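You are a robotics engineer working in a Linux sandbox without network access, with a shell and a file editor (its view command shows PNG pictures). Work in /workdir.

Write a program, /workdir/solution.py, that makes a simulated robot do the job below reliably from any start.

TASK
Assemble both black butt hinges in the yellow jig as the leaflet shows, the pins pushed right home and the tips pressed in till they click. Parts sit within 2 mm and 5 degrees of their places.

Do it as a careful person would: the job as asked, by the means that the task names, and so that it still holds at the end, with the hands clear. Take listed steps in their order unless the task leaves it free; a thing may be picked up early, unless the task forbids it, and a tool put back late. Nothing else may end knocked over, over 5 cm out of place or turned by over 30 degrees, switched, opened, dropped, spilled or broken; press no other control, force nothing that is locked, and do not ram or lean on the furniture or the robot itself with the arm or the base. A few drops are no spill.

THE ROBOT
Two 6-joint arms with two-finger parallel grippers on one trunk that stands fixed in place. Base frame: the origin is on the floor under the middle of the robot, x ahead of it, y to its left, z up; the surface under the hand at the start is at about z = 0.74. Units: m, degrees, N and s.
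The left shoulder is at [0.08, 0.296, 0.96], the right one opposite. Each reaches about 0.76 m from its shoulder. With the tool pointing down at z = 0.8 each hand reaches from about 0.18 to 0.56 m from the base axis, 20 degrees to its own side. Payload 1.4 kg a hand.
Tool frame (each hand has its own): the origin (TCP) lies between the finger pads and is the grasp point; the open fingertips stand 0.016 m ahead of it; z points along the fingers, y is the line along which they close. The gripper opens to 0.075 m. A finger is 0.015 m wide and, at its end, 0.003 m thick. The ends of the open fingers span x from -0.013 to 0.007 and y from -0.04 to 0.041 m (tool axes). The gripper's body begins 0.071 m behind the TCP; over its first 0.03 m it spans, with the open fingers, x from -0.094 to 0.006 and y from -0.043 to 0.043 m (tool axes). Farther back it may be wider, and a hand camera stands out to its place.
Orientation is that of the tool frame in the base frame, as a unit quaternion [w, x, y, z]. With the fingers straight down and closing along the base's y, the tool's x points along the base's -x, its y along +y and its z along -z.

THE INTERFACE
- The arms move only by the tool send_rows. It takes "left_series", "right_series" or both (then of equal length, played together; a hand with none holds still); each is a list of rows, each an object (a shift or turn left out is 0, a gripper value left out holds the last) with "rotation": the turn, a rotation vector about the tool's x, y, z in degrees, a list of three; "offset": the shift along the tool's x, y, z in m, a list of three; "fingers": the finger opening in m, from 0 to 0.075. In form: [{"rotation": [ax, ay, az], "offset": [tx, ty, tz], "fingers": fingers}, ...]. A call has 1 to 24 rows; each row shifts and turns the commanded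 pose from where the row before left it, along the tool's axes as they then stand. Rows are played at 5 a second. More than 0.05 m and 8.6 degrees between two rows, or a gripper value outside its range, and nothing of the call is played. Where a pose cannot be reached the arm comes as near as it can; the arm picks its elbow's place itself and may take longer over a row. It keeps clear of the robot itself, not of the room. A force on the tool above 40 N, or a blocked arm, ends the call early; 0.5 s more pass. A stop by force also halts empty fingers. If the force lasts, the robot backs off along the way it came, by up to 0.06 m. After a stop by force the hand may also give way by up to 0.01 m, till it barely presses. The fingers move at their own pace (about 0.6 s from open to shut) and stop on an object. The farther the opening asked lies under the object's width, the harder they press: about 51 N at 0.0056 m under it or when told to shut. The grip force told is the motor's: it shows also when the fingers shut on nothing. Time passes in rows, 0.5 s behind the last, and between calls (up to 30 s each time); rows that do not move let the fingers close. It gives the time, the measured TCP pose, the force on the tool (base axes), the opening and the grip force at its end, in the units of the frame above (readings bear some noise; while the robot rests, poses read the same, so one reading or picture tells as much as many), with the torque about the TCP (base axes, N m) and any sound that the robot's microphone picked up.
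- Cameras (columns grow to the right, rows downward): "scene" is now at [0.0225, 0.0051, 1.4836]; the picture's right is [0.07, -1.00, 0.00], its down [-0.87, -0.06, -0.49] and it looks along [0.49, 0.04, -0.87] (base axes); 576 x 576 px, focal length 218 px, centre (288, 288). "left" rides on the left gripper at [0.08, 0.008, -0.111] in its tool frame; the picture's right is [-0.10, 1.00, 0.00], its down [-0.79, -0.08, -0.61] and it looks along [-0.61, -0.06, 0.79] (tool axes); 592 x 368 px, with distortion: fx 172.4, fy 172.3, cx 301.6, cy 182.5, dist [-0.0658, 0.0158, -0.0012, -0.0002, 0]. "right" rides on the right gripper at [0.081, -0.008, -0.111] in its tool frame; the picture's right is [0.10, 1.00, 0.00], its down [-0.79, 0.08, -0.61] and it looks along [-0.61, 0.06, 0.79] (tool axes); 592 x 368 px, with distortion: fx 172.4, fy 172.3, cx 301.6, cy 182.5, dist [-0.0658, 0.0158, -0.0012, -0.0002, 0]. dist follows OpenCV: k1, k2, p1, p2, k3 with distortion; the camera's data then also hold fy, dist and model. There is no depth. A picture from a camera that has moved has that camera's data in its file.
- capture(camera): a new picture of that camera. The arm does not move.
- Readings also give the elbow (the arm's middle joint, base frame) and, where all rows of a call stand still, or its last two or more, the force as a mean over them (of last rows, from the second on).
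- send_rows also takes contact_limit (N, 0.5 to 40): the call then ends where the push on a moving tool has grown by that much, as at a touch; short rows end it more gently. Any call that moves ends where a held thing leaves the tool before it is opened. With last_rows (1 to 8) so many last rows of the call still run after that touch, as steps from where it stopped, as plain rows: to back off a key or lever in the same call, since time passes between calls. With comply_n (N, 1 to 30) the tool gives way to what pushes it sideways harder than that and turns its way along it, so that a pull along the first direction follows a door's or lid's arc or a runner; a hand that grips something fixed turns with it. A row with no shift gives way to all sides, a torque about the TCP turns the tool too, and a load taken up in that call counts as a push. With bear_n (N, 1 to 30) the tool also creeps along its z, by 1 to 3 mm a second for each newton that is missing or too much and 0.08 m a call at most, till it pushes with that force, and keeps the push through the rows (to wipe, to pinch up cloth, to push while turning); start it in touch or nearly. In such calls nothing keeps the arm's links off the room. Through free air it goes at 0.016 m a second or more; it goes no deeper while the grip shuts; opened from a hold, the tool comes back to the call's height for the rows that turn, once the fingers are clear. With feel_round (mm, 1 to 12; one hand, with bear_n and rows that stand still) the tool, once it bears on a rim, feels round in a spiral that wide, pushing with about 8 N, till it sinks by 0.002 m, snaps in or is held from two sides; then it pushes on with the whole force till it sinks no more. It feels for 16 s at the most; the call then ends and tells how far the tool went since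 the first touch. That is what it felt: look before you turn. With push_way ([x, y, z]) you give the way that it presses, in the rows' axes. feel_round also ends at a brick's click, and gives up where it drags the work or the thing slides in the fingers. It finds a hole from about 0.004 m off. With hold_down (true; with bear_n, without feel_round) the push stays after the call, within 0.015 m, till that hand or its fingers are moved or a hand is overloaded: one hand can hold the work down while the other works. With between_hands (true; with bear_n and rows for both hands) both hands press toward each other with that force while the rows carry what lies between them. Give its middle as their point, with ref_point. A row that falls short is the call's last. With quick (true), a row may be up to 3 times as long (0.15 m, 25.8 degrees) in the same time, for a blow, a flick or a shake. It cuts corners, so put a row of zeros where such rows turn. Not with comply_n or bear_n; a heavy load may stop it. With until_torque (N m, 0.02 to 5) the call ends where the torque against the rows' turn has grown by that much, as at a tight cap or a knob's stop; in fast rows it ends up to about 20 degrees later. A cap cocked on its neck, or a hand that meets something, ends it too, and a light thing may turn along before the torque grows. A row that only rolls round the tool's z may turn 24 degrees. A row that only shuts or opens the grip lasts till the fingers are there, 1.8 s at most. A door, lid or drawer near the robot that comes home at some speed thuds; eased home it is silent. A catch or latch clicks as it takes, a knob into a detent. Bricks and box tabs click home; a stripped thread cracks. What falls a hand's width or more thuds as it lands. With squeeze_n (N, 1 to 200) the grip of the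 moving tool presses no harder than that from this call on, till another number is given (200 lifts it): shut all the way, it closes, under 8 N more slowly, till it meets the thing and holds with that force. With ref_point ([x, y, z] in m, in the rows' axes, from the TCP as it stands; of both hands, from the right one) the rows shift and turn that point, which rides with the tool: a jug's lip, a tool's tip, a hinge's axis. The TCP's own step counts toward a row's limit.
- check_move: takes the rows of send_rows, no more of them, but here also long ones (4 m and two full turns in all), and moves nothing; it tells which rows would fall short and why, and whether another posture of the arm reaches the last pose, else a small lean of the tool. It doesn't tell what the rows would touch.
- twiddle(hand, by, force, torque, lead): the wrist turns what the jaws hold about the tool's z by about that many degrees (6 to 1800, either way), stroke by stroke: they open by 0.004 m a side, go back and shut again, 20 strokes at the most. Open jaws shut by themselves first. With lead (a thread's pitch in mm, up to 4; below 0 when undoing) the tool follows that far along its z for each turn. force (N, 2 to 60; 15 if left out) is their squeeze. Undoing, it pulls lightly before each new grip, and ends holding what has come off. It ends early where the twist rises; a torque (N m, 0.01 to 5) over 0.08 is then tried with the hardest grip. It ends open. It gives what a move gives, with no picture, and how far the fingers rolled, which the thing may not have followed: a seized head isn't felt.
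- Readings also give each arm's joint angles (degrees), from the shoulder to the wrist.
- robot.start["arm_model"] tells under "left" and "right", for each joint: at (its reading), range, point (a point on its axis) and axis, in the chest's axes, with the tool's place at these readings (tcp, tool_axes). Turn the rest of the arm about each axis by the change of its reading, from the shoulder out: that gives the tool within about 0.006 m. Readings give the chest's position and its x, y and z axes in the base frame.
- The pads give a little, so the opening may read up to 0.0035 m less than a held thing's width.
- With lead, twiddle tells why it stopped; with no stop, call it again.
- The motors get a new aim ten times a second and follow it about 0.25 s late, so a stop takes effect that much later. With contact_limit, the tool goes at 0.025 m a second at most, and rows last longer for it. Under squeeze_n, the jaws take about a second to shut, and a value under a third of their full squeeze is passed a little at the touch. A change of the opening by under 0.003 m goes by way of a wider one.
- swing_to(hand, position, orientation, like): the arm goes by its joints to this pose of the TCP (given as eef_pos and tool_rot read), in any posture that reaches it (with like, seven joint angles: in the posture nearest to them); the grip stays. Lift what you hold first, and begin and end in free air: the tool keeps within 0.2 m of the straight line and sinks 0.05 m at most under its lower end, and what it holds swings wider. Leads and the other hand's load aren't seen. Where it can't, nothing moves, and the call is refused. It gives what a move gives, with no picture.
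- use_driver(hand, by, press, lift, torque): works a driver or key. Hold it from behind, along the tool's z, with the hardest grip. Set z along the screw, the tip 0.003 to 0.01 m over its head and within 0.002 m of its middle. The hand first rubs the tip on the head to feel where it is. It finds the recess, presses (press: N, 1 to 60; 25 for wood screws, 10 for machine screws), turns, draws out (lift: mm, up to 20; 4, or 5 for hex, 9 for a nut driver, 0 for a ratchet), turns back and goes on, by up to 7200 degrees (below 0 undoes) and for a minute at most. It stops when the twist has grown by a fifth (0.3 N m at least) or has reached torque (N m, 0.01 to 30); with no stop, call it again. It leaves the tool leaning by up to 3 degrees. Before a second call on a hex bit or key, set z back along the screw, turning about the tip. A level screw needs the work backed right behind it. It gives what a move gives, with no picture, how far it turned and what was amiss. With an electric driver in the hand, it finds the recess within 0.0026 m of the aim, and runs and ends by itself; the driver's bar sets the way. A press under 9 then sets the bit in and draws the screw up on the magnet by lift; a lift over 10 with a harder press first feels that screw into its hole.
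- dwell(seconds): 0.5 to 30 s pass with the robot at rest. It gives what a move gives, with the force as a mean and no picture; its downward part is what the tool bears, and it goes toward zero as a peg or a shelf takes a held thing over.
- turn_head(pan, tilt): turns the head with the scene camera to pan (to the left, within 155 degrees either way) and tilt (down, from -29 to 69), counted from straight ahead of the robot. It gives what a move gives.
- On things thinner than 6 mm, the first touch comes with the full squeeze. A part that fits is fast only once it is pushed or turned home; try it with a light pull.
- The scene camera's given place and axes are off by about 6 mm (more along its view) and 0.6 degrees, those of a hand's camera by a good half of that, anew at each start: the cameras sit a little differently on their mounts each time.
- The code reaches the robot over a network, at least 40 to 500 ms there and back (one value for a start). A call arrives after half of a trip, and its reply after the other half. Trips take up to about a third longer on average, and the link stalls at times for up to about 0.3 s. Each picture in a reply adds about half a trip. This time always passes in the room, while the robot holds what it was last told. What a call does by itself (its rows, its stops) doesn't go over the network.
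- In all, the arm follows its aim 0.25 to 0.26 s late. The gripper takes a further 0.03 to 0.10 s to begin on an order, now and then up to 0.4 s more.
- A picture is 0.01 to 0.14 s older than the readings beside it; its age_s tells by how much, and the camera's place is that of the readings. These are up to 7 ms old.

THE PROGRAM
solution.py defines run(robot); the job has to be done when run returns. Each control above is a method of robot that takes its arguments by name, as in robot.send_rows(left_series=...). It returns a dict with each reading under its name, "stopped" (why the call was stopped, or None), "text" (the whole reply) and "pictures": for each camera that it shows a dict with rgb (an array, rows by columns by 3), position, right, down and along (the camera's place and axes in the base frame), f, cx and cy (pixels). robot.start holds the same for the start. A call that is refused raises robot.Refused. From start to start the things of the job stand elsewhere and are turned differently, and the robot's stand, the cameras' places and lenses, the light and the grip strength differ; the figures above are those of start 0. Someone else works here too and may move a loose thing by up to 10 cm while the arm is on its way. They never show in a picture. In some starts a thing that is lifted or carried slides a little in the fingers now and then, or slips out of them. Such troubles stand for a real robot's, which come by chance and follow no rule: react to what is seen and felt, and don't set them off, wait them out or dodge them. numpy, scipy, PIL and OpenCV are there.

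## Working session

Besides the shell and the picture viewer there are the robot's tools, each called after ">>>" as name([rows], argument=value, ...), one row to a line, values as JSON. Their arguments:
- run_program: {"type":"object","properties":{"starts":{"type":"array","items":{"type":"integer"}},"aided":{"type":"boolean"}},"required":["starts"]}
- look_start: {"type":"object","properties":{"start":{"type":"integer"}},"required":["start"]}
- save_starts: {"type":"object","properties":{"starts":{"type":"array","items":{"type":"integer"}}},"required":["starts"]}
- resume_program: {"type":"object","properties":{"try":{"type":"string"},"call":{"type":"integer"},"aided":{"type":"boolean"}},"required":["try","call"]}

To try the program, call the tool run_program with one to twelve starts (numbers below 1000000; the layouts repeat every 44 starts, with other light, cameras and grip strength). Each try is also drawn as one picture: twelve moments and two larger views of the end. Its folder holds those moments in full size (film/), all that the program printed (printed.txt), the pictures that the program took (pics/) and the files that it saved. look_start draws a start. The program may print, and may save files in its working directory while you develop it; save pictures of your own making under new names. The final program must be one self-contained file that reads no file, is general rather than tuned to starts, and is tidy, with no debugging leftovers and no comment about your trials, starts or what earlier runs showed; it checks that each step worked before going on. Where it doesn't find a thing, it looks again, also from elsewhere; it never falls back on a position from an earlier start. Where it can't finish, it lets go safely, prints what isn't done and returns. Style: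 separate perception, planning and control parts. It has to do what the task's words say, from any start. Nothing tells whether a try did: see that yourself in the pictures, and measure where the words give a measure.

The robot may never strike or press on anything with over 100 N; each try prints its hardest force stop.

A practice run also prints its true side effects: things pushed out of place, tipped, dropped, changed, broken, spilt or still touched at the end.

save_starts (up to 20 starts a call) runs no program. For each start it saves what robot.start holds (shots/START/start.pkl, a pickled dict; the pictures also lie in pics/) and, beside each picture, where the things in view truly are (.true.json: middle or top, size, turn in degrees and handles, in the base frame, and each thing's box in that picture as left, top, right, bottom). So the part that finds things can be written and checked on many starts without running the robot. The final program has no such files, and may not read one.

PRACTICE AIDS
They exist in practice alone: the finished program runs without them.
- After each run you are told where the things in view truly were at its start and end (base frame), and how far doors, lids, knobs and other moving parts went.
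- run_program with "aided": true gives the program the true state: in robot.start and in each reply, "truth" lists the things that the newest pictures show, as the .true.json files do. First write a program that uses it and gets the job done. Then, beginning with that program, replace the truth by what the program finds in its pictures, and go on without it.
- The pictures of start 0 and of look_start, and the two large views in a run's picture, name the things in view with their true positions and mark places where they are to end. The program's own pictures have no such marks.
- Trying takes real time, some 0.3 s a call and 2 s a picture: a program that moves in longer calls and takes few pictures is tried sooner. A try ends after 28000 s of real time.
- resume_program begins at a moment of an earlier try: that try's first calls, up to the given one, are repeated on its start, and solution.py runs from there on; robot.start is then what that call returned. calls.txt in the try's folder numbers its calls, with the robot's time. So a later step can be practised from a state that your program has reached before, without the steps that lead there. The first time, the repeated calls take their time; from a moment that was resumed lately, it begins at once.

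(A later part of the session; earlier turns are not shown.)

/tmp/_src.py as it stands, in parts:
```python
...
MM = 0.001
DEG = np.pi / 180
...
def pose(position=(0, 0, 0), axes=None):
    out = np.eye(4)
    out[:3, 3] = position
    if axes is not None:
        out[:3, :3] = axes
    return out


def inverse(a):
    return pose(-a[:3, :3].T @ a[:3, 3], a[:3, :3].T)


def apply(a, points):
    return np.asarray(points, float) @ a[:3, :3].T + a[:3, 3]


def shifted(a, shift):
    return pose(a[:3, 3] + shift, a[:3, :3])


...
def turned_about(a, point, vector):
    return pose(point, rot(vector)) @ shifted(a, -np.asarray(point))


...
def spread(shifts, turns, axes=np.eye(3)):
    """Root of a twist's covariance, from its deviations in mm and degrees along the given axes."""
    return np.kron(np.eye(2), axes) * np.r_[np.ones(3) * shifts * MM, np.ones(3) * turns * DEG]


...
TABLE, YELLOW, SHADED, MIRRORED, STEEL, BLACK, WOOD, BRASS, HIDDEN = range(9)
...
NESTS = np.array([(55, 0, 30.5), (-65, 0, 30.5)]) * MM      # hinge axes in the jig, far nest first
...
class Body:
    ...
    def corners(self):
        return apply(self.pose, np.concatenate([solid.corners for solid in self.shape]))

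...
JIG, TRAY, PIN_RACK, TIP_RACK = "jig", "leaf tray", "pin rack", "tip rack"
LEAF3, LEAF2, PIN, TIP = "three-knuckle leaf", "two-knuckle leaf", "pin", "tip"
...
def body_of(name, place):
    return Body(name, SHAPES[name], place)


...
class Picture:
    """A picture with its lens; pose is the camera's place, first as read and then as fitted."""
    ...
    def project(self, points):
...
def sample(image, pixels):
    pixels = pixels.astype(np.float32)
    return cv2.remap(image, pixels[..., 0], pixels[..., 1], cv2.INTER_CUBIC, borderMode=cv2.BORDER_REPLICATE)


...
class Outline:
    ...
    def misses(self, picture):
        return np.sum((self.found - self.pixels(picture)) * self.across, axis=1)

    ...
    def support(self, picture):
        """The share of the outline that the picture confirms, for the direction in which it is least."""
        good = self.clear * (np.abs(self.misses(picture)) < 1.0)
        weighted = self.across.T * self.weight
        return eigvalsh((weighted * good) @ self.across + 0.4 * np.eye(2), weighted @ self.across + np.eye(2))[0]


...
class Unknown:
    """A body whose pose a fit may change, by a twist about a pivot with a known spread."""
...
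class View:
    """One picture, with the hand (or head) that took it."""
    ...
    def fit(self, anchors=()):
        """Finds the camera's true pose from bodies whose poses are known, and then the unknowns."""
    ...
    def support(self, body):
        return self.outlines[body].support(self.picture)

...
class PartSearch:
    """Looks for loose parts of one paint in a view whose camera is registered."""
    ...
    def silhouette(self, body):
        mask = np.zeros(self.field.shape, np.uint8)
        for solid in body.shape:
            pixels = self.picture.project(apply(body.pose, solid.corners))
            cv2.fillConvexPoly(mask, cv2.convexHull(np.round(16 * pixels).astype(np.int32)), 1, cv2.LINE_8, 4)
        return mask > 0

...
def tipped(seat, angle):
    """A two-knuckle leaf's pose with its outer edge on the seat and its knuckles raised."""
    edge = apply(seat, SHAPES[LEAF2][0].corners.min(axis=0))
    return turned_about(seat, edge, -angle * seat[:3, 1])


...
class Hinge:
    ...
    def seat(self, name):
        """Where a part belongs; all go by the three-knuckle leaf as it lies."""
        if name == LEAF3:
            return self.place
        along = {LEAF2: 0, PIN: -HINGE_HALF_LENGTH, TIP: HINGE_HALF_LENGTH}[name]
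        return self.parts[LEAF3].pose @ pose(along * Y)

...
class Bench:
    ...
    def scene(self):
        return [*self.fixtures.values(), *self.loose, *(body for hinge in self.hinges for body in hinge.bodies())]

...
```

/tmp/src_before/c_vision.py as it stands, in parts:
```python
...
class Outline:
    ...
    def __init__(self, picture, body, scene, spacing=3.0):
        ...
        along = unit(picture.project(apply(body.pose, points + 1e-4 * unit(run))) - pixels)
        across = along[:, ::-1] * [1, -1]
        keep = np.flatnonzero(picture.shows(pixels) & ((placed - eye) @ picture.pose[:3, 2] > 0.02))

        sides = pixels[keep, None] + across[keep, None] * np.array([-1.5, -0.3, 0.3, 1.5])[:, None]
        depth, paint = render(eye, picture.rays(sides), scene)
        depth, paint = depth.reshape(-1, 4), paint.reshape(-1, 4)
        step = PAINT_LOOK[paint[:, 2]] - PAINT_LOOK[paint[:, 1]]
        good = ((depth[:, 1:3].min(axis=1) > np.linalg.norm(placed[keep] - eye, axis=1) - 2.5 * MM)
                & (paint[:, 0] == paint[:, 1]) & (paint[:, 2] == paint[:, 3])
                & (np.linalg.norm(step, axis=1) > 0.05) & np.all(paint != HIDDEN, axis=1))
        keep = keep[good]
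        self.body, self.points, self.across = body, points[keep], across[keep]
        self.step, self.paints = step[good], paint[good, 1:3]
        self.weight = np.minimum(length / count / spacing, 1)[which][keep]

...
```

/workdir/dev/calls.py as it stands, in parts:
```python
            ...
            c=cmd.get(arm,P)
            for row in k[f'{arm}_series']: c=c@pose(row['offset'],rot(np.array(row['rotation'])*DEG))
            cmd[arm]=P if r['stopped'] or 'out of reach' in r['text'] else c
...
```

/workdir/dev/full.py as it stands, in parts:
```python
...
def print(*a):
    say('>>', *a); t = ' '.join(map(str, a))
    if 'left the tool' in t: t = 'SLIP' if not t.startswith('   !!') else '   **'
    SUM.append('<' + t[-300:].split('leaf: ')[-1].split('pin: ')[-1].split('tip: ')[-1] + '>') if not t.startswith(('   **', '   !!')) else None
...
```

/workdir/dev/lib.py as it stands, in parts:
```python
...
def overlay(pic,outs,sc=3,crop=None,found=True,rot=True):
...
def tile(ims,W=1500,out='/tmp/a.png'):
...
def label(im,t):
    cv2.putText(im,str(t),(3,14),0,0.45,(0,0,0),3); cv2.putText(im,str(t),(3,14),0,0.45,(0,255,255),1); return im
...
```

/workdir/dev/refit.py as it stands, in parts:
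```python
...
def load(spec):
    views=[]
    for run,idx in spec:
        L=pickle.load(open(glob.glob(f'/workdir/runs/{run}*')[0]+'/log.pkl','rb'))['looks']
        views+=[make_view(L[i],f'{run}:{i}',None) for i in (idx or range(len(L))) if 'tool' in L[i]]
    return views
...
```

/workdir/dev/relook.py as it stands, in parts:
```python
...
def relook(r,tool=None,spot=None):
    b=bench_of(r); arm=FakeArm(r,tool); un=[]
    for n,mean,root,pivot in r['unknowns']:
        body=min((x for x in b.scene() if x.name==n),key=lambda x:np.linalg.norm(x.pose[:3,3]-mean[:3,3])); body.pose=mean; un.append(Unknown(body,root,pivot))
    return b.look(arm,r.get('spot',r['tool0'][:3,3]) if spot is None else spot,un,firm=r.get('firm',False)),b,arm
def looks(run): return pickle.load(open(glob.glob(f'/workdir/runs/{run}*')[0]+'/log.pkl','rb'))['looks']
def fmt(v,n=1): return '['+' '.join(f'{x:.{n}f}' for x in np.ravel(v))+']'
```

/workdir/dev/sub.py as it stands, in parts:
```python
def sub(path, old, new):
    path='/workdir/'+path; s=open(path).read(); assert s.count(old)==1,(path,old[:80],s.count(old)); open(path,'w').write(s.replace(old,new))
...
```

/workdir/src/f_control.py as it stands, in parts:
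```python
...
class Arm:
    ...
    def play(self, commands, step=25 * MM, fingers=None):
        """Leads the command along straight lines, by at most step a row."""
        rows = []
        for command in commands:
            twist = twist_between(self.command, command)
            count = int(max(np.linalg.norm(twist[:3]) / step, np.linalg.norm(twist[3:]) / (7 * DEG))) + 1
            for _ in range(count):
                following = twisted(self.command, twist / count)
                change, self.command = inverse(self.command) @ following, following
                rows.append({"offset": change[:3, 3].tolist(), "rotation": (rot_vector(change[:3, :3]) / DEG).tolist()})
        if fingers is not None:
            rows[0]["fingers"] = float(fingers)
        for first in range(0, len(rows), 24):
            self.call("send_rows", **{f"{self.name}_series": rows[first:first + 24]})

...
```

```bash
cd /workdir; python3 - <<'E'
import sys; sys.path.insert(0,'dev')
from relook import *
d=pickle.load(open('runs/020_start17/log.pkl','rb'))
for n,name,k,r in d['calls'][43:48]:
    if name=='send_rows': print(n,r['t'],[fmt(np.array(x['offset'])*1000)+fmt(x['rotation']) for x in k['left_series']][:2],r['text'][:330].replace('\n',' | '))
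E
grep -n "blocked" runs/020_start39/notes.txt | cut -c1-150 | head -5
```

```text
44 58.2 ['[-3.7 0.3 -7.1][-0.9 1.4 -6.4]', '[-3.6 -0.0 -7.2][-0.9 1.4 -6.4]'] t: 58.2 | left_eef_pos: [0.5599, -0.0828, 0.8695] | left_tool_rot: [0.304, 0.342, 0.884, -0.095] | left_force: [2.6, -1.9, -0.8] | left_torque: [0.03, 0.03, -0.02] | left_finger_gap: 0.0746 | left_finger_force: 0.1 | left_joint angles: [37.6, 72.1, 0.0, 21.0, 49.6, 89.4, -4.6] | left_elbow: [0.2733, 0.1351, 1.0426] | right_eef_pos: [0.2702, -0.40
46 61.1 ['[12.3 15.5 -8.7][-0.9 0.1 -1.4]', '[12.0 15.9 -8.4][-0.9 0.1 -1.4]'] t: 61.1 | left_eef_pos: [0.5602, -0.0007, 0.8775] | left_tool_rot: [0.322, 0.288, 0.898, -0.084] | left_force: [0.4, -0.5, -0.3] | left_torque: [0.02, -0.04, 0.0] | left_finger_gap: 0.0746 | left_finger_force: 0.1 | left_joint angles: [31.1, 48.7, 0.0, 64.7, 27.7, 89.2, -4.2] | left_elbow: [0.2486, 0.1866, 1.1333] | right_eef_pos: [0.2702, -0.401
47 62.7 ['[3.5 0.1 1.3][0.0 0.7 -0.0]', '[3.4 0.1 1.4][0.0 0.7 -0.0]'] t: 62.7 | left_eef_pos: [0.5458, 0.0067, 0.8543] | left_tool_rot: [0.289, 0.293, 0.908, -0.076] | left_force: [-0.6, 0.1, 0.3] | left_torque: [0.06, 0.07, -0.02] | left_finger_gap: 0.0746 | left_finger_force: 0.1 | left_joint angles: [31.2, 49.4, 0.0, 66.9, 28.9, 89.1, -4.3] | left_elbow: [0.2492, 0.1871, 1.1305] | right_eef_pos: [0.2702, -0.402,
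48 64.5 ['[-3.7 -22.7 -4.2][1.4 0.3 2.0]', '[-4.4 -22.7 -3.7][1.4 0.3 2.0]'] t: 64.5 | left_eef_pos: [0.492, -0.092, 0.8922] | left_tool_rot: [0.281, 0.383, 0.874, -0.104] | left_force: [-2.6, 3.4, 0.1] | left_torque: [-0.01, 0.0, -0.03] | left_finger_gap: 0.0746 | left_finger_force: 0.1 | left_joint angles: [42.3, 52.6, 0.0, 52.5, 40.1, 88.9, -4.8] | left_elbow: [0.2298, 0.1467, 1.118] | right_eef_pos: [0.2701, -0.4019, 
226:>>    !! call 642 stopped: stopped in row 5 (left hand): the arm was blocked; the commanded pose is now the measured one
227:>> near hinge, tip: the left arm stopped in row 5 (left hand): the arm was blocked; the commanded pose is now the measured one
```

```bash
cd /workdir; cat dev/relook.py dev/show.py dev/sub.py dev/lib.py; for r in 017_start0 017_start1 018_start0 018_start1 019_start0 020_start0 020_start39; do echo $r; grep -h "check_leaves" runs/$r/notes.txt 2>/dev/null| sed 's/surprise[^]]*]//; s/TRUE.*//; s/moved[^]]*]//g' | cut -c1-170; done
```

```text
# replays logged looks with the present src
import sys; sys.path.insert(0,'/workdir/dev')
from lib import *
G=load_src(); globals().update({k:v for k,v in G.items() if k[:2]!='__'})
class FakeErr:
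    def __init__(s,cov): s.cov=cov
    def predict(s,*a): return np.zeros(6),s.cov
    def learn(s,*a): pass
class FakeArm:
    def __init__(s,r,tool=None):
        s.name=r['arm']; s.side=1 if s.name=='left' else -1; s.r=r; s.tool=r['tool0'] if tool is None else tool; s.error=FakeErr(r['cov']); s.angles=s.travel=None; s.reading=r['reading']; s.gap=r['gap']; s.mount=r['mount']
        s.held=r['held'] and body_of(r['held'][0],pose()); s.hold=r['held'] and r['held'][1]
    def capture(s): return Picture(s.r['shot'])
def bench_of(r):
    bodies=[body_of(*b) for b in r['scene0']]
    b=Bench({x.name:x for x in bodies[:4]}); b.loose=bodies[4:]
    return b
def relook(r,tool=None,spot=None):
    b=bench_of(r); arm=FakeArm(r,tool); un=[]
    for n,mean,root,pivot in r['unknowns']:
        body=min((x for x in b.scene() if x.name==n),key=lambda x:np.linalg.norm(x.pose[:3,3]-mean[:3,3])); body.pose=mean; un.append(Unknown(body,root,pivot))
    return b.look(arm,r.get('spot',r['tool0'][:3,3]) if spot is None else spot,un,firm=r.get('firm',False)),b,arm
def looks(run): return pickle.load(open(glob.glob(f'/workdir/runs/{run}*')[0]+'/log.pkl','rb'))['looks']
def fmt(v,n=1): return '['+' '.join(f'{x:.{n}f}' for x in np.ravel(v))+']'
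# usage: show.py run_dir scale looks... [-c x0,y0,x1,y1] [-n]: overlays of fitted looks
import sys; sys.path.insert(0,'/workdir/dev')
from lib import *
globals().update({k:v for k,v in load_src(PARTS[:4]).items() if k[:2]!='__'})
a=sys.argv[1:]; crop=None; bare='-n' in a
if bare: a.remove('-n')
if '-c' in a: i=a.index('-c'); crop=tuple(map(int,a[i+1].split(','))); a=a[:i]+a[i+2:]
d=glob.glob(f'/workdir/runs/{a[0]}*')[0]
L=pickle.load(open(d+'/log.pkl','rb'))['looks']; ims=[]
for i in map(int,a[2:]):
    r=L[i]; p=Picture(r['shot']); tool=r.get('tool',r['tool0']); p.pose=tool@r['mount']
    scene=[body_of(*b) for b in r.get('scene',r['scene0'])]+[Body('hand',hand_shape(r['gap'],1.),tool)]
    outs=[Outline(p,body_of(*b),scene) for b in r.get('fitted',r['scene0'])]
    for o in outs: o.match(p,2)
    ims.append(label(overlay(p,[] if bare else outs,float(a[1]),crop or ((0,0,592,250) if bare else None)),f"L{i} {r['where']}"))
tile(ims)
def sub(path, old, new):
    path='/workdir/'+path; s=open(path).read(); assert s.count(old)==1,(path,old[:80],s.count(old)); open(path,'w').write(s.replace(old,new))
def replace_def(path, start, new, end=None):
    """replace from the line starting with `start` up to the next def/class/comment at the same or lower indent"""
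    path='/workdir/'+path; L=open(path).read().split('\n')
    i=[k for k,l in enumerate(L) if l.startswith(start)]; assert len(i)==1,(start,i); i=i[0]
    ind=len(start)-len(start.lstrip()); j=i+1
    while j<len(L) and (not L[j].strip() or len(L[j])-len(L[j].lstrip())>ind): j+=1
    while not L[j-1].strip(): j-=1
    if not new.strip():
        while j<len(L) and not L[j].strip(): j+=1
        L[i:j]=[]
    else: L[i:j]=new.strip('\n').split('\n')
    open(path,'w').write('\n'.join(L))
import pickle, glob, os, sys, time, json
import numpy as np, cv2
PARTS=['a_base','b_shapes','c_vision','d_fit','e_plan','f_control','g_job']
def source(parts=None):
    return ''.join(open(f'/workdir/src/{p}.py').read() for p in (parts or PARTS) if os.path.exists(f'/workdir/src/{p}.py'))
def load_src(parts=None):
    src=source(parts); open('/tmp/_src.py','w').write(src)
    g={'__name__':'src'}; exec(compile(src,'/tmp/_src.py','exec'),g); return g
def overlay(pic,outs,sc=3,crop=None,found=True,rot=True):
    im=(255*(np.clip(pic.rgb,0,255)/255.)**0.75).astype(np.uint8)[:,:,::-1]
    outs=[o for o in outs if len(o.points)]
    pts=np.concatenate([o.pixels(pic) for o in outs]) if outs else np.zeros((0,2))
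    if crop is None:
        if len(pts): crop=(max(int(pts[:,0].min())-10,0),max(int(pts[:,1].min())-10,0),int(pts[:,0].max())+10,int(pts[:,1].max())+10)
        else: crop=(0,0,im.shape[1],im.shape[0])
    x0,y0,x1,y1=crop
    im=cv2.resize(np.ascontiguousarray(im[y0:y1,x0:x1]),None,fx=sc,fy=sc,interpolation=cv2.INTER_CUBIC)
    for o in outs:
        px=o.pixels(pic)
        for i,p in enumerate(px):
            P=(p-[x0,y0]+0.5)*sc-0.5; a=o.across[i][::-1]*[1,-1]*sc*0.6
            col=(0,255,255)
            if found and hasattr(o,'found'):
                m=abs(np.sum((o.found[i]-p)*o.across[i]))
                col=(0,0,255) if o.clear[i]<0.3 else ((0,255,0) if m<0.5 else ((255,255,0) if m<1 else (255,0,255)))
            cv2.line(im,tuple(((P-a)*16).astype(int)),tuple(((P+a)*16).astype(int)),col,1,cv2.LINE_AA,4)
    return np.ascontiguousarray(im[::-1,::-1]) if rot else im
def tile(ims,W=1500,out='/tmp/a.png'):
    rows=[];cur=[]
    for im in ims:
        if cur and sum(i.shape[1] for i in cur)+im.shape[1]>W: rows.append(cur);cur=[]
        cur.append(im[:,:W])
    rows.append(cur); R=[]
    for r in rows:
        h=max(i.shape[0] for i in r); c=np.zeros((h,W,3),np.uint8); x=0
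        for i in r: c[:i.shape[0],x:x+i.shape[1]]=i; x+=i.shape[1]
        R.append(c)
    cv2.imwrite(out,np.vstack(R))
def label(im,t):
    cv2.putText(im,str(t),(3,14),0,0.45,(0,0,0),3); cv2.putText(im,str(t),(3,14),0,0.45,(0,255,255),1); return im
U=np.array([1000]*3+[180/np.pi]*3)
np.set_printoptions(suppress=True,linewidth=200)
017_start0
017_start1
018_start0
L8 c45 check_leaves l  sup 0.73/1013 0.95/98  injig[-0.7 -0.1 0.0 0.3 -1.0 -0.4] 0.8s
L19 c103 check_leaves l  sup 0.70/935 0.67/81 0.37/30   injig[0.1 -0.6 -0.4 0.1 -0.5 -0.4] injig[0.7 -0.0 0.0 0.3 3.0 0.1] 0.7s
L20 c106 check_leaves l  sup 0.71/890 0.62/49  injig[0.7 -0.1 0.1 0.4 3.0 0.1] 0.7s
L63 c527 check_leaves l  sup 0.82/575 0.93/116  injig[-0.6 0.3 -0.3 -0.6 -1.0 -0.2] 0.6s
L98 c788 check_leaves l  sup 0.82/502 0.95/50 0.90/32   injig[-0.8 -0.4 -0.1 -0.2 -1.1 0.1] injig[0.2 -0.3 0.3 0.0 1.8 -0.2] 0.8s
018_start1
L8 c49 check_leaves l  sup 0.83/843 0.84/78  injig[-1.4 -0.6 -0.8 -0.3 -0.5 -0.2] 0.8s
L33 c206 check_leaves l  sup 0.82/710 0.65/60 0.64/45   injig[-0.7 -1.0 -0.3 1.3 -0.6 -0.5] injig[-0.0 -0.4 -0.2 0.6 3.3 -0.1] 0.8s
L34 c209 check_leaves l  sup 0.78/794 0.62/41  injig[0.0 -0.5 -0.3 0.5 3.2 -0.4] 0.7s
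L93 c715 check_leaves l  sup 0.82/603 0.92/118  injig[0.2 -0.4 -0.5 -0.7 -0.6 -0.5] 0.4s
L130 c957 check_leaves l  sup 0.76/530 0.70/98 0.41/53   injig[0.3 -0.6 -0.1 -0.2 -0.2 -0.1] injig[0.5 -0.8 -0.1 0.3 2.0 -0.4] 0.6s
L131 c960 check_leaves l  sup 0.75/590 0.43/61  injig[0.5 -0.9 0.2 -0.3 1.2 -0.7] 0.6s
L160 c1156 check_leaves l  sup 0.84/477 0.86/81 0.68/57   injig[0.1 -1.0 -0.3 0.9 -0.5 0.4] injig[0.2 -0.4 0.9 0.5 1.3 0.2] 0.9s
019_start0
020_start0
L10 c59 check_leaves l  sup 0.70/1028 0.91/106  injig[-0.3 -0.1 -0.3 -0.0 -1.3 -0.3] 
L19 c95 check_leaves l  sup 0.64/960 0.88/55 0.88/34   injig[-0.3 -0.0 -0.0 0.2 -0.6 -0.6] injig[0.4 -0.4 -0.1 0.3 2.5 -0.0] 
L47 c244 check_leaves l  sup 0.79/579 0.90/114  injig[-1.0 -0.4 -0.4 -0.4 -0.6 -0.2] 
L58 c302 check_leaves l  sup 0.77/506 0.91/43 0.80/41   injig[-1.3 0.2 -0.3 -0.0 -2.8 0.3] injig[-0.0 0.4 0.3 -0.3 1.3 0.8] 
020_start39
L8 c44 check_leaves l  sup 0.71/935 0.82/97  injig[0.5 -0.6 -0.7 -0.8 -0.3 -0.4] 
L18 c91 check_leaves l  sup 0.69/834 0.63/49 0.20/9   injig[0.4 -0.9 -0.4 -0.5 -0.2 -0.4] injig[0.5 -0.0 -0.3 0.4 2.8 0.6] 
L19 c94 check_leaves l  sup 0.74/866 0.28/15  injig[0.3 -0.5 -0.1 0.8 2.5 0.4] 
L54 c321 check_leaves l  sup 0.70/797 0.64/54 0.29/9   injig[0.3 -0.6 0.0 -0.5 0.2 -0.8] injig[0.2 -0.1 -0.3 0.5 3.0 0.6] 
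L55 c323 check_leaves l  sup 0.72/854 0.21/9  injig[0.1 0.1 -0.2 0.2 2.4 0.5] 
L85 c433 check_leaves l  sup 0.73/667 0.75/97  injig[-0.9 -0.8 -1.0 -0.9 -0.6 -0.2] 
L102 c518 check_leaves l  sup 0.75/614 0.62/44 0.22/50   injig[-1.6 -0.4 -0.3 -0.3 -1.6 -0.0] injig[-0.5 -0.9 0.2 -0.3 0.7 -0.1] 
L103 c520 check_leaves l  sup 0.74/607 0.71/21  injig[0.1 -0.4 -0.1 0.0 2.6 -0.1] 
```

```bash
cd /workdir; cat > dev/t_check.py <<'E'
import sys; sys.path.insert(0,'/workdir/dev')
from relook import *
for run in sys.argv[1:]:
    for i,r in enumerate(looks(run)):
        if r['where']!='check_leaves' or 'tool' not in r: continue
        r=dict(r); names=[u[0] for u in r['unknowns']]; name=names[-1]
        r['unknowns']=[]
        view,b,arm=relook(r)
        jig=b.fixtures[JIG].pose; seat=min((jig@pose(n) for n in NESTS),key=lambda s:np.linalg.norm(s[:3,3]-r['spot']))
        leaf=min((x for x in view.scene if x.name==name),key=lambda x:np.linalg.norm(x.pose[:3,3]-seat[:3,3]))
        view.scene.remove(leaf)
        S=PartSearch(view,BLACK); out=[]
        sg=1 if name==LEAF3 else -1
        H={'seat':seat,'+y':shifted(turned_about(seat,apply(seat,(0,-.05,0)),4*DEG*X),3*MM*Y),'-y':shifted(turned_about(seat,apply(seat,(0,.05,0)),-4*DEG*X),-3*MM*Y),
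           'out':shifted(turned_about(seat,seat[:3,3],-sg*10*DEG*Y),sg*4*MM*X)}
        if name==LEAF2: H['tip']=tipped(seat,18*DEG)
        for k,h in H.items():
            body=body_of(name,h); v=View(view.picture,Unknown(view.carrier.body,np.zeros((6,6))),view.mount,view.scene[:-1]+[body],[Unknown(body,spread(np.array([.6,.5,.3]),np.array([.3,1.0,.4])))]).fit()
            o=v.outlines[body]; good=o.clear*(np.abs(o.misses(view.picture))<1); area=S.silhouette(body)&S.open
            out.append(f'{k} {(good*o.weight).sum()/o.weight.sum():.2f}/{v.support(body):.2f}/{o.weight.sum():.0f} a{S.field[area].mean():.2f}')
        print(run[-7:],i,name[:3],' | '.join(out))
E
python3 dev/t_check.py 018_start1 020_start0 020_start39
```

```text
Traceback (most recent call last):
  File "/workdir/dev/t_check.py", line 9, in <module>
    jig=b.fixtures[JIG].pose; seat=min((jig@pose(n) for n in NESTS),key=lambda s:np.linalg.norm(s[:3,3]-r['spot']))
                                   ~~~^^^^^^^^^^^^^^^^^^^^^^^^^^^^^^^^^^^^^^^^^^^^^^^^^^^^^^^^^^^^^^^^^^^^^^^^^^^^^
  File "/workdir/dev/t_check.py", line 9, in <lambda>
    jig=b.fixtures[JIG].pose; seat=min((jig@pose(n) for n in NESTS),key=lambda s:np.linalg.norm(s[:3,3]-r['spot']))
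                                                                                                        ~^^^^^^^^
KeyError: 'spot'
```

```bash
cd /workdir; sed -i "s/s\[:3,3\]-r\['spot'\]/s[:3,3]-r['unknowns0'][-1][1][:3,3]/; s/r\['unknowns'\]=\[\]/r['unknowns0']=r['unknowns']; r['unknowns']=[]; r.setdefault('spot',r['unknowns0'][-1][1][:3,3])/" dev/t_check.py; python3 dev/t_check.py 018_start1 020_start0 020_start39
```

```text
_start1 8 thr seat 0.87/0.82/83 a0.86 | +y 0.60/0.34/96 a0.84 | -y 0.60/0.29/96 a0.86 | out 0.22/0.13/120 a0.82
_start1 33 two seat 0.70/0.64/39 a0.93 | +y 0.44/0.02/37 a0.92 | -y 0.32/0.10/55 a0.91 | out 0.31/0.10/74 a0.92 | tip 0.46/0.37/50 a0.92
_start1 34 two seat 0.31/0.27/32 a0.94 | +y 0.63/0.22/11 a0.94 | -y 0.01/0.02/30 a0.92 | out 0.26/0.03/77 a0.91 | tip 0.70/0.47/28 a0.93
_start1 93 thr seat 0.93/0.83/116 a0.88 | +y 0.75/0.36/111 a0.86 | -y 0.66/0.21/115 a0.86 | out 0.52/0.48/103 a0.84
_start1 130 two seat 0.47/0.44/82 a0.92 | +y 0.39/0.12/70 a0.91 | -y 0.39/0.29/61 a0.91 | out 0.25/0.23/92 a0.87 | tip 0.43/0.40/78 a0.92
_start1 131 two seat 0.46/0.41/61 a0.92 | +y 0.48/0.36/63 a0.91 | -y 0.27/0.11/69 a0.90 | out 0.08/0.02/54 a0.86 | tip 0.41/0.36/60 a0.91
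_start1 160 two seat 0.67/0.48/57 a0.93 | +y 0.55/0.06/60 a0.91 | -y 0.45/0.02/59 a0.91 | out 0.25/0.21/77 a0.88 | tip 0.55/0.19/59 a0.92
_start0 10 thr seat 0.96/0.92/115 a0.88 | +y 0.68/0.30/97 a0.87 | -y 0.57/0.13/112 a0.87 | out 0.51/0.42/96 a0.86
_start0 19 two seat 0.99/0.93/24 a0.93 | +y 0.69/0.44/33 a0.91 | -y 0.38/0.02/46 a0.89 | out 0.21/0.04/41 a0.82 | tip 0.73/0.49/29 a0.92
_start0 47 thr seat 0.95/0.91/114 a0.89 | +y 0.63/0.41/96 a0.88 | -y 0.58/0.44/123 a0.88 | out 0.59/0.52/131 a0.88
_start0 58 two seat 1.00/0.95/28 a0.93 | +y 0.73/0.19/34 a0.91 | -y 0.54/0.06/48 a0.90 | out 0.38/0.33/83 a0.84 | tip 0.78/0.61/57 a0.92
start39 8 thr seat 0.93/0.83/105 a0.87 | +y 0.74/0.35/114 a0.84 | -y 0.62/0.26/111 a0.86 | out 0.48/0.44/107 a0.82
start39 18 two seat 0.75/0.14/16 a0.92 | +y 0.83/0.21/12 a0.93 | -y 0.09/0.10/22 a0.90 | out 0.32/0.11/54 a0.88 | tip 0.35/0.29/39 a0.90
start39 19 two seat 0.90/0.25/9 a0.91 | +y 0.39/0.37/15 a0.92 | -y 0.00/0.02/19 a0.88 | out 0.44/0.20/48 a0.86 | tip 0.70/0.50/40 a0.91
start39 54 two seat 0.83/0.21/15 a0.93 | +y 0.00/0.03/15 a0.92 | -y 0.00/0.02/20 a0.90 | out 0.42/0.19/56 a0.89 | tip 0.54/0.46/40 a0.92
start39 55 two seat 0.89/0.21/9 a0.92 | +y 0.10/0.12/15 a0.92 | -y 0.03/0.05/23 a0.89 | out 0.40/0.33/49 a0.88 | tip 0.55/0.43/36 a0.92
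start39 85 thr seat 0.81/0.76/96 a0.88 | +y 0.65/0.33/96 a0.86 | -y 0.64/0.36/120 a0.87 | out 0.11/0.03/101 a0.82
start39 102 two seat 0.95/0.88/27 a0.93 | +y 0.59/0.35/40 a0.92 | -y 0.37/0.02/41 a0.90 | out 0.36/0.31/58 a0.89 | tip 0.72/0.41/27 a0.93
start39 103 two seat 0.98/0.91/24 a0.93 | +y 0.41/0.02/39 a0.93 | -y 0.39/0.02/43 a0.90 | out 0.35/0.27/73 a0.89 | tip 0.70/0.30/26 a0.93
```

```bash
cd /workdir; python3 - <<'E'
import sys; sys.path.insert(0,'dev')
from relook import *
ims=[]
for run,i in (('020_start39',18),('018_start1',34),('020_start0',19)):
    r=looks(run)[i]; p=Picture(r['shot']); p.pose=r['tool']@r['mount']
    B=[body_of(*b) for b in r['scene']]; m=r['unknowns'][-1][1]
    leaf=body_of(LEAF2,m); l3=body_of(LEAF3,m); px=p.project(np.r_[leaf.corners(),l3.corners()])
    crop=(max(int(px[:,0].min())-10,0),max(int(px[:,1].min())-10,0),int(px[:,0].max())+10,int(px[:,1].max())+10)
    ims.append(label(overlay(p,[],3.6,crop),f'{run} {i}')); print(fmt(apply(inverse(m),p.pose[:3,3])*1000,0))
tile(ims)
E
```

```text
[-39 95 126]
[-46 93 122]
[-27 71 141]
```

View /tmp/a.png

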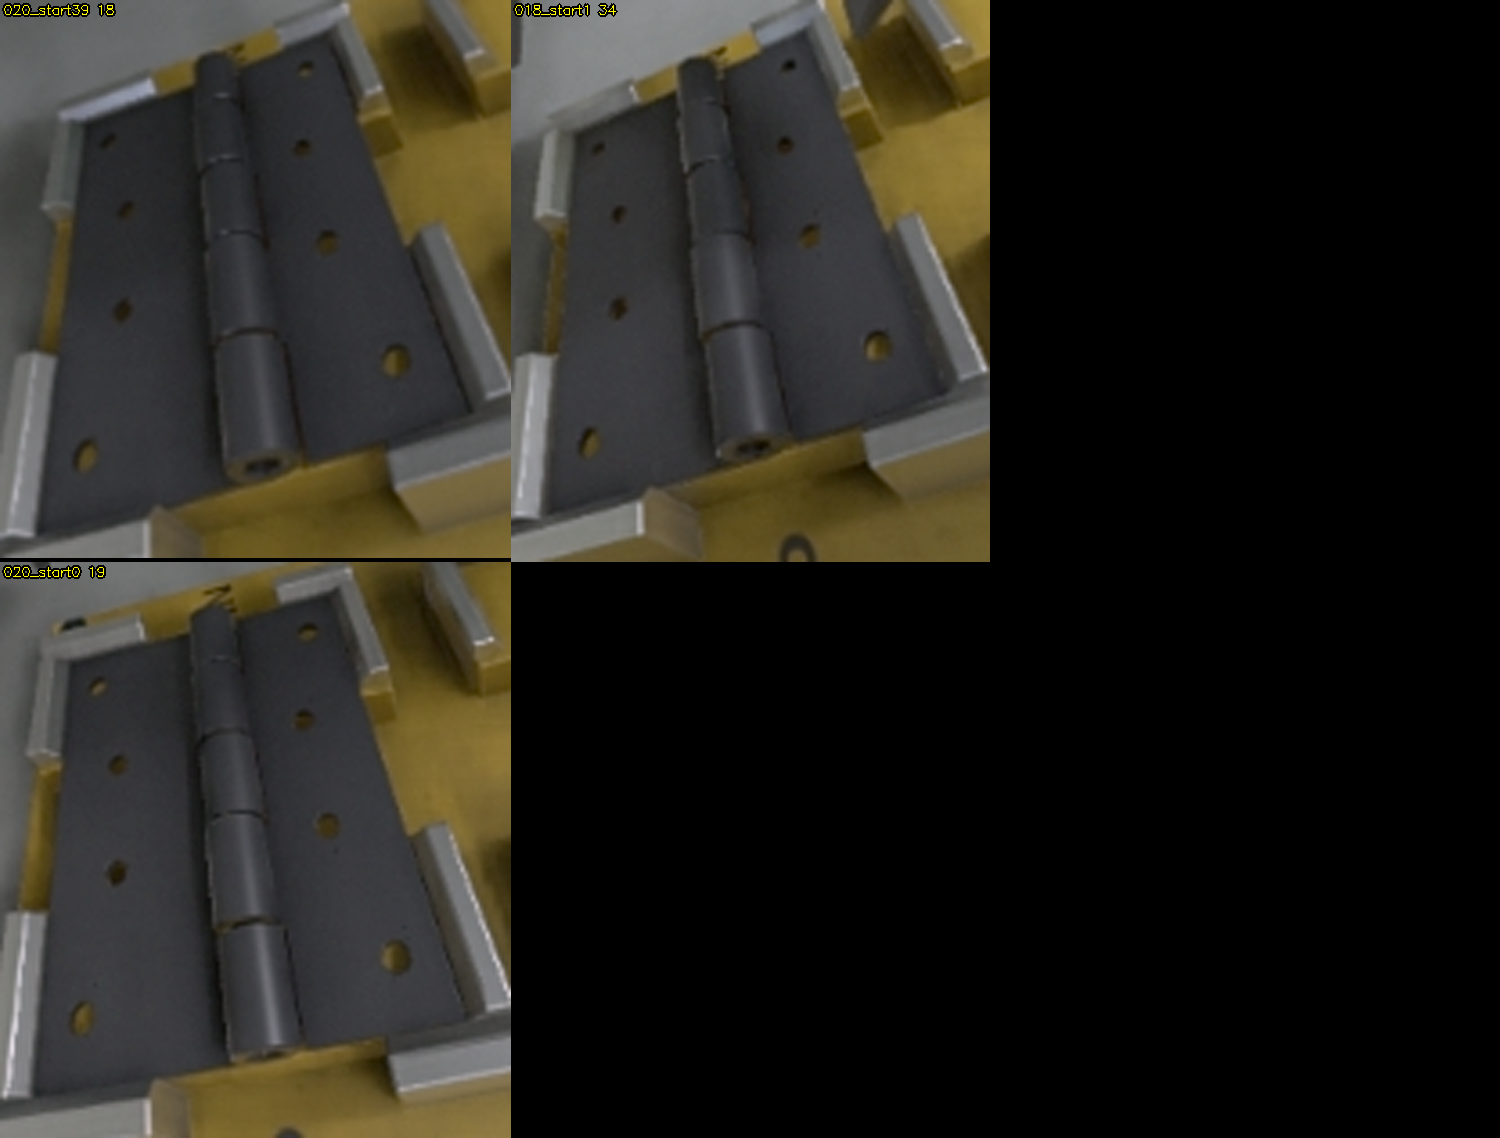

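```bash
cd /workdir; cp -r src /tmp/src_020; python3 - <<'E'
import sys; sys.path.insert(0,'dev')
from sub import *
sub('src/c_vision.py','(depth[:, 1:3].min(axis=1) > np.linalg','(depth[:, 1:3].max(axis=1) > np.linalg')
E
python3 dev/t_check.py 018_start1 020_start0 020_start39
```

```text
_start1 8 thr seat 0.89/0.81/103 a0.86 | +y 0.64/0.35/108 a0.85 | -y 0.52/0.14/106 a0.86 | out 0.22/0.13/121 a0.82
_start1 33 two seat 0.72/0.64/38 a0.93 | +y 0.39/0.02/41 a0.92 | -y 0.31/0.08/55 a0.91 | out 0.31/0.05/71 a0.92 | tip 0.46/0.39/49 a0.92
_start1 34 two seat 0.58/0.52/51 a0.93 | +y 0.77/0.70/27 a0.94 | -y 0.30/0.02/44 a0.92 | out 0.31/0.11/80 a0.91 | tip 0.65/0.39/27 a0.93
_start1 93 thr seat 0.93/0.83/117 a0.88 | +y 0.70/0.31/103 a0.86 | -y 0.68/0.17/129 a0.87 | out 0.53/0.48/128 a0.84
_start1 130 two seat 0.48/0.45/82 a0.92 | +y 0.43/0.28/75 a0.90 | -y 0.31/0.17/76 a0.91 | out 0.30/0.29/104 a0.87 | tip 0.45/0.41/78 a0.92
_start1 131 two seat 0.45/0.40/60 a0.92 | +y 0.48/0.36/64 a0.91 | -y 0.27/0.11/70 a0.90 | out 0.27/0.11/93 a0.87 | tip 0.43/0.39/64 a0.92
_start1 160 two seat 0.70/0.62/61 a0.93 | +y 0.55/0.06/60 a0.91 | -y 0.36/0.01/74 a0.91 | out 0.32/0.28/109 a0.89 | tip 0.55/0.20/58 a0.92
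_start0 10 thr seat 0.96/0.92/119 a0.88 | +y 0.67/0.27/94 a0.87 | -y 0.66/0.19/96 a0.87 | out 0.54/0.47/131 a0.84
_start0 19 two seat 0.99/0.93/24 a0.93 | +y 0.69/0.44/33 a0.91 | -y 0.38/0.02/46 a0.89 | out 0.40/0.37/80 a0.85 | tip 0.77/0.57/28 a0.92
_start0 47 thr seat 0.95/0.91/114 a0.89 | +y 0.43/0.04/129 a0.86 | -y 0.63/0.43/141 a0.88 | out 0.62/0.56/139 a0.88
_start0 58 two seat 1.00/0.95/28 a0.93 | +y 0.64/0.40/48 a0.90 | -y 0.53/0.06/47 a0.90 | out 0.37/0.33/85 a0.84 | tip 0.73/0.55/40 a0.92
start39 8 thr seat 0.92/0.81/109 a0.87 | +y 0.74/0.37/114 a0.84 | -y 0.63/0.26/110 a0.85 | out 0.50/0.44/120 a0.82
start39 18 two seat 0.69/0.57/52 a0.93 | +y 0.72/0.64/43 a0.93 | -y 0.47/0.15/47 a0.91 | out 0.41/0.24/68 a0.88 | tip 0.42/0.40/46 a0.90
start39 19 two seat 0.70/0.66/47 a0.92 | +y 0.59/0.26/45 a0.93 | -y 0.44/0.02/51 a0.90 | out 0.49/0.34/50 a0.86 | tip 0.69/0.50/41 a0.91
start39 54 two seat 0.67/0.57/41 a0.93 | +y 0.39/0.11/44 a0.93 | -y 0.33/0.02/45 a0.90 | out 0.44/0.15/56 a0.89 | tip 0.54/0.49/42 a0.92
start39 55 two seat 0.64/0.60/36 a0.92 | +y 0.43/0.13/37 a0.93 | -y 0.33/0.02/40 a0.90 | out 0.35/0.12/50 a0.88 | tip 0.53/0.43/37 a0.92
start39 85 thr seat 0.82/0.77/99 a0.88 | +y 0.65/0.33/98 a0.86 | -y 0.64/0.36/120 a0.87 | out 0.10/0.03/120 a0.81
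start39 102 two seat 0.95/0.88/27 a0.93 | +y 0.59/0.35/40 a0.92 | -y 0.37/0.02/41 a0.90 | out 0.39/0.35/83 a0.89 | tip 0.73/0.49/30 a0.93
start39 103 two seat 0.98/0.92/27 a0.93 | +y 0.41/0.02/39 a0.93 | -y 0.39/0.02/43 a0.90 | out 0.32/0.16/71 a0.88 | tip 0.70/0.42/29 a0.93
```

```bash
cd /workdir; cat > dev/t_holes.py <<'E'
import sys; sys.path.insert(0,'/workdir/dev')
from relook import *
from scipy import ndimage
ims=[]
for run in sys.argv[1:]:
    for i,r in enumerate(looks(run)):
        if r['where']!='check_leaves' or 'tool' not in r or r['unknowns'][-1][0]!=LEAF2: continue
        r=dict(r); m=r['unknowns'][-1][1]; r['unknowns']=[]; r.setdefault('spot',m[:3,3])
        view,b,arm=relook(r); p=view.picture
        jig=b.fixtures[JIG].pose; seat=min((jig@pose(n) for n in NESTS),key=lambda s:np.linalg.norm(s[:3,3]-m[:3,3]))
        xs,ys=np.arange(-40,50,.25),np.arange(-55,55,.25)
        grid=np.stack(np.broadcast_arrays(xs[:,None],ys,-5.),-1)*MM
        col=sample(p.rgb,p.project(apply(seat,grid))); w=col@(0.5,0.5,-1)
        ims.append(np.clip(255*(col[::-1,::-1,::-1]/255).clip(0,1)**.7,0,255).astype(np.uint8)[::2,::2].copy())
        inner=((xs[:,None]>12)&(xs[:,None]<42)|(xs[:,None]<-11)&(xs[:,None]>-32))&(np.abs(ys)<46)
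        lab,n=ndimage.label((w>8)&inner); out=[]
        for k in range(1,n+1):
            if (lab==k).sum()>30: ww=w*(lab==k); out.append(((grid[...,:2]*ww[...,None]).sum((0,1))/ww.sum()*1000,ww.max()))
        print(run[-7:],i,' '.join(fmt(o)+f'{a:.0f}' for o,a in sorted(out,key=lambda o:(o[0][0]>0,o[0][1]))))
tile(ims,W=1100)
E
python3 dev/t_holes.py 018_start1 020_start0 020_start39
```

```text
_start1 33 [-26.4 -39.7]15 [-20.0 -13.9]14 [-20.0 12.5]24 [-26.5 39.0]39 [36.7 -39.3]19 [29.5 -13.5]11 [29.5 12.8]13 [36.3 39.5]41
_start1 34 [-19.8 -14.2]11 [-19.7 12.1]26 [-26.4 38.5]40 [29.5 12.2]11 [36.6 39.0]35
_start1 130 [-26.6 -39.7]28 [-19.5 -14.1]23 [-19.2 12.2]37 [-25.2 38.5]39 [37.9 -39.2]19 [30.6 -14.0]20 [30.7 12.4]14 [37.7 38.8]40
_start1 131 [-26.6 -39.7]23 [-19.5 -14.0]19 [-19.1 12.4]36 [-25.3 38.7]41 [30.9 -13.6]15 [30.7 12.7]13 [37.7 39.1]42
_start1 160 [-25.8 -39.5]20 [-19.6 -13.7]23 [-19.9 12.6]36 [-26.8 38.8]38 [37.7 -39.9]13 [30.5 -13.6]20 [30.3 12.3]15 [37.5 38.9]42
_start0 19 [-26.6 -39.6]23 [-19.4 -13.8]20 [-19.4 12.5]27 [-26.0 38.5]39 [37.0 -39.2]23 [30.1 -13.4]19 [30.1 12.7]15 [37.2 39.1]44
_start0 58 [-27.1 -39.4]20 [-20.2 -13.3]39 [-20.5 12.7]30 [-27.2 38.7]31 [36.7 -39.0]19 [29.6 -13.2]33 [29.6 12.8]14 [36.8 39.1]45
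start39 18 [-25.5 -40.2]13 [-19.0 -14.2]11 [-19.0 12.1]23 [-25.7 38.3]39 [30.8 -13.7]9 [30.8 12.6]11 [37.7 38.9]37
start39 19 [-18.7 -14.1]10 [-18.9 12.0]17 [-25.6 38.3]34 [30.8 -13.6]10 [31.5 12.7]9 [38.0 38.8]31
start39 54 [-25.6 -40.1]11 [-19.3 -14.2]15 [-19.6 12.2]26 [-26.5 38.4]40 [30.9 12.3]10 [37.9 39.0]42
start39 55 [-19.0 -14.1]9 [-19.5 12.0]20 [-26.3 38.2]34 [37.3 -39.5]17 [37.9 38.9]36
start39 102 [-26.9 -39.4]25 [-19.8 -13.5]18 [-19.9 12.7]25 [-26.5 38.9]40 [36.8 -39.5]11 [29.0 -13.9]18 [29.3 12.3]12 [36.2 38.6]38
start39 103 [-27.2 -39.8]10 [-19.7 -13.8]9 [-20.2 12.6]26 [-26.8 38.6]33 [36.1 -39.8]9 [29.0 -14.1]11 [29.5 12.2]9 [36.1 38.6]46
```

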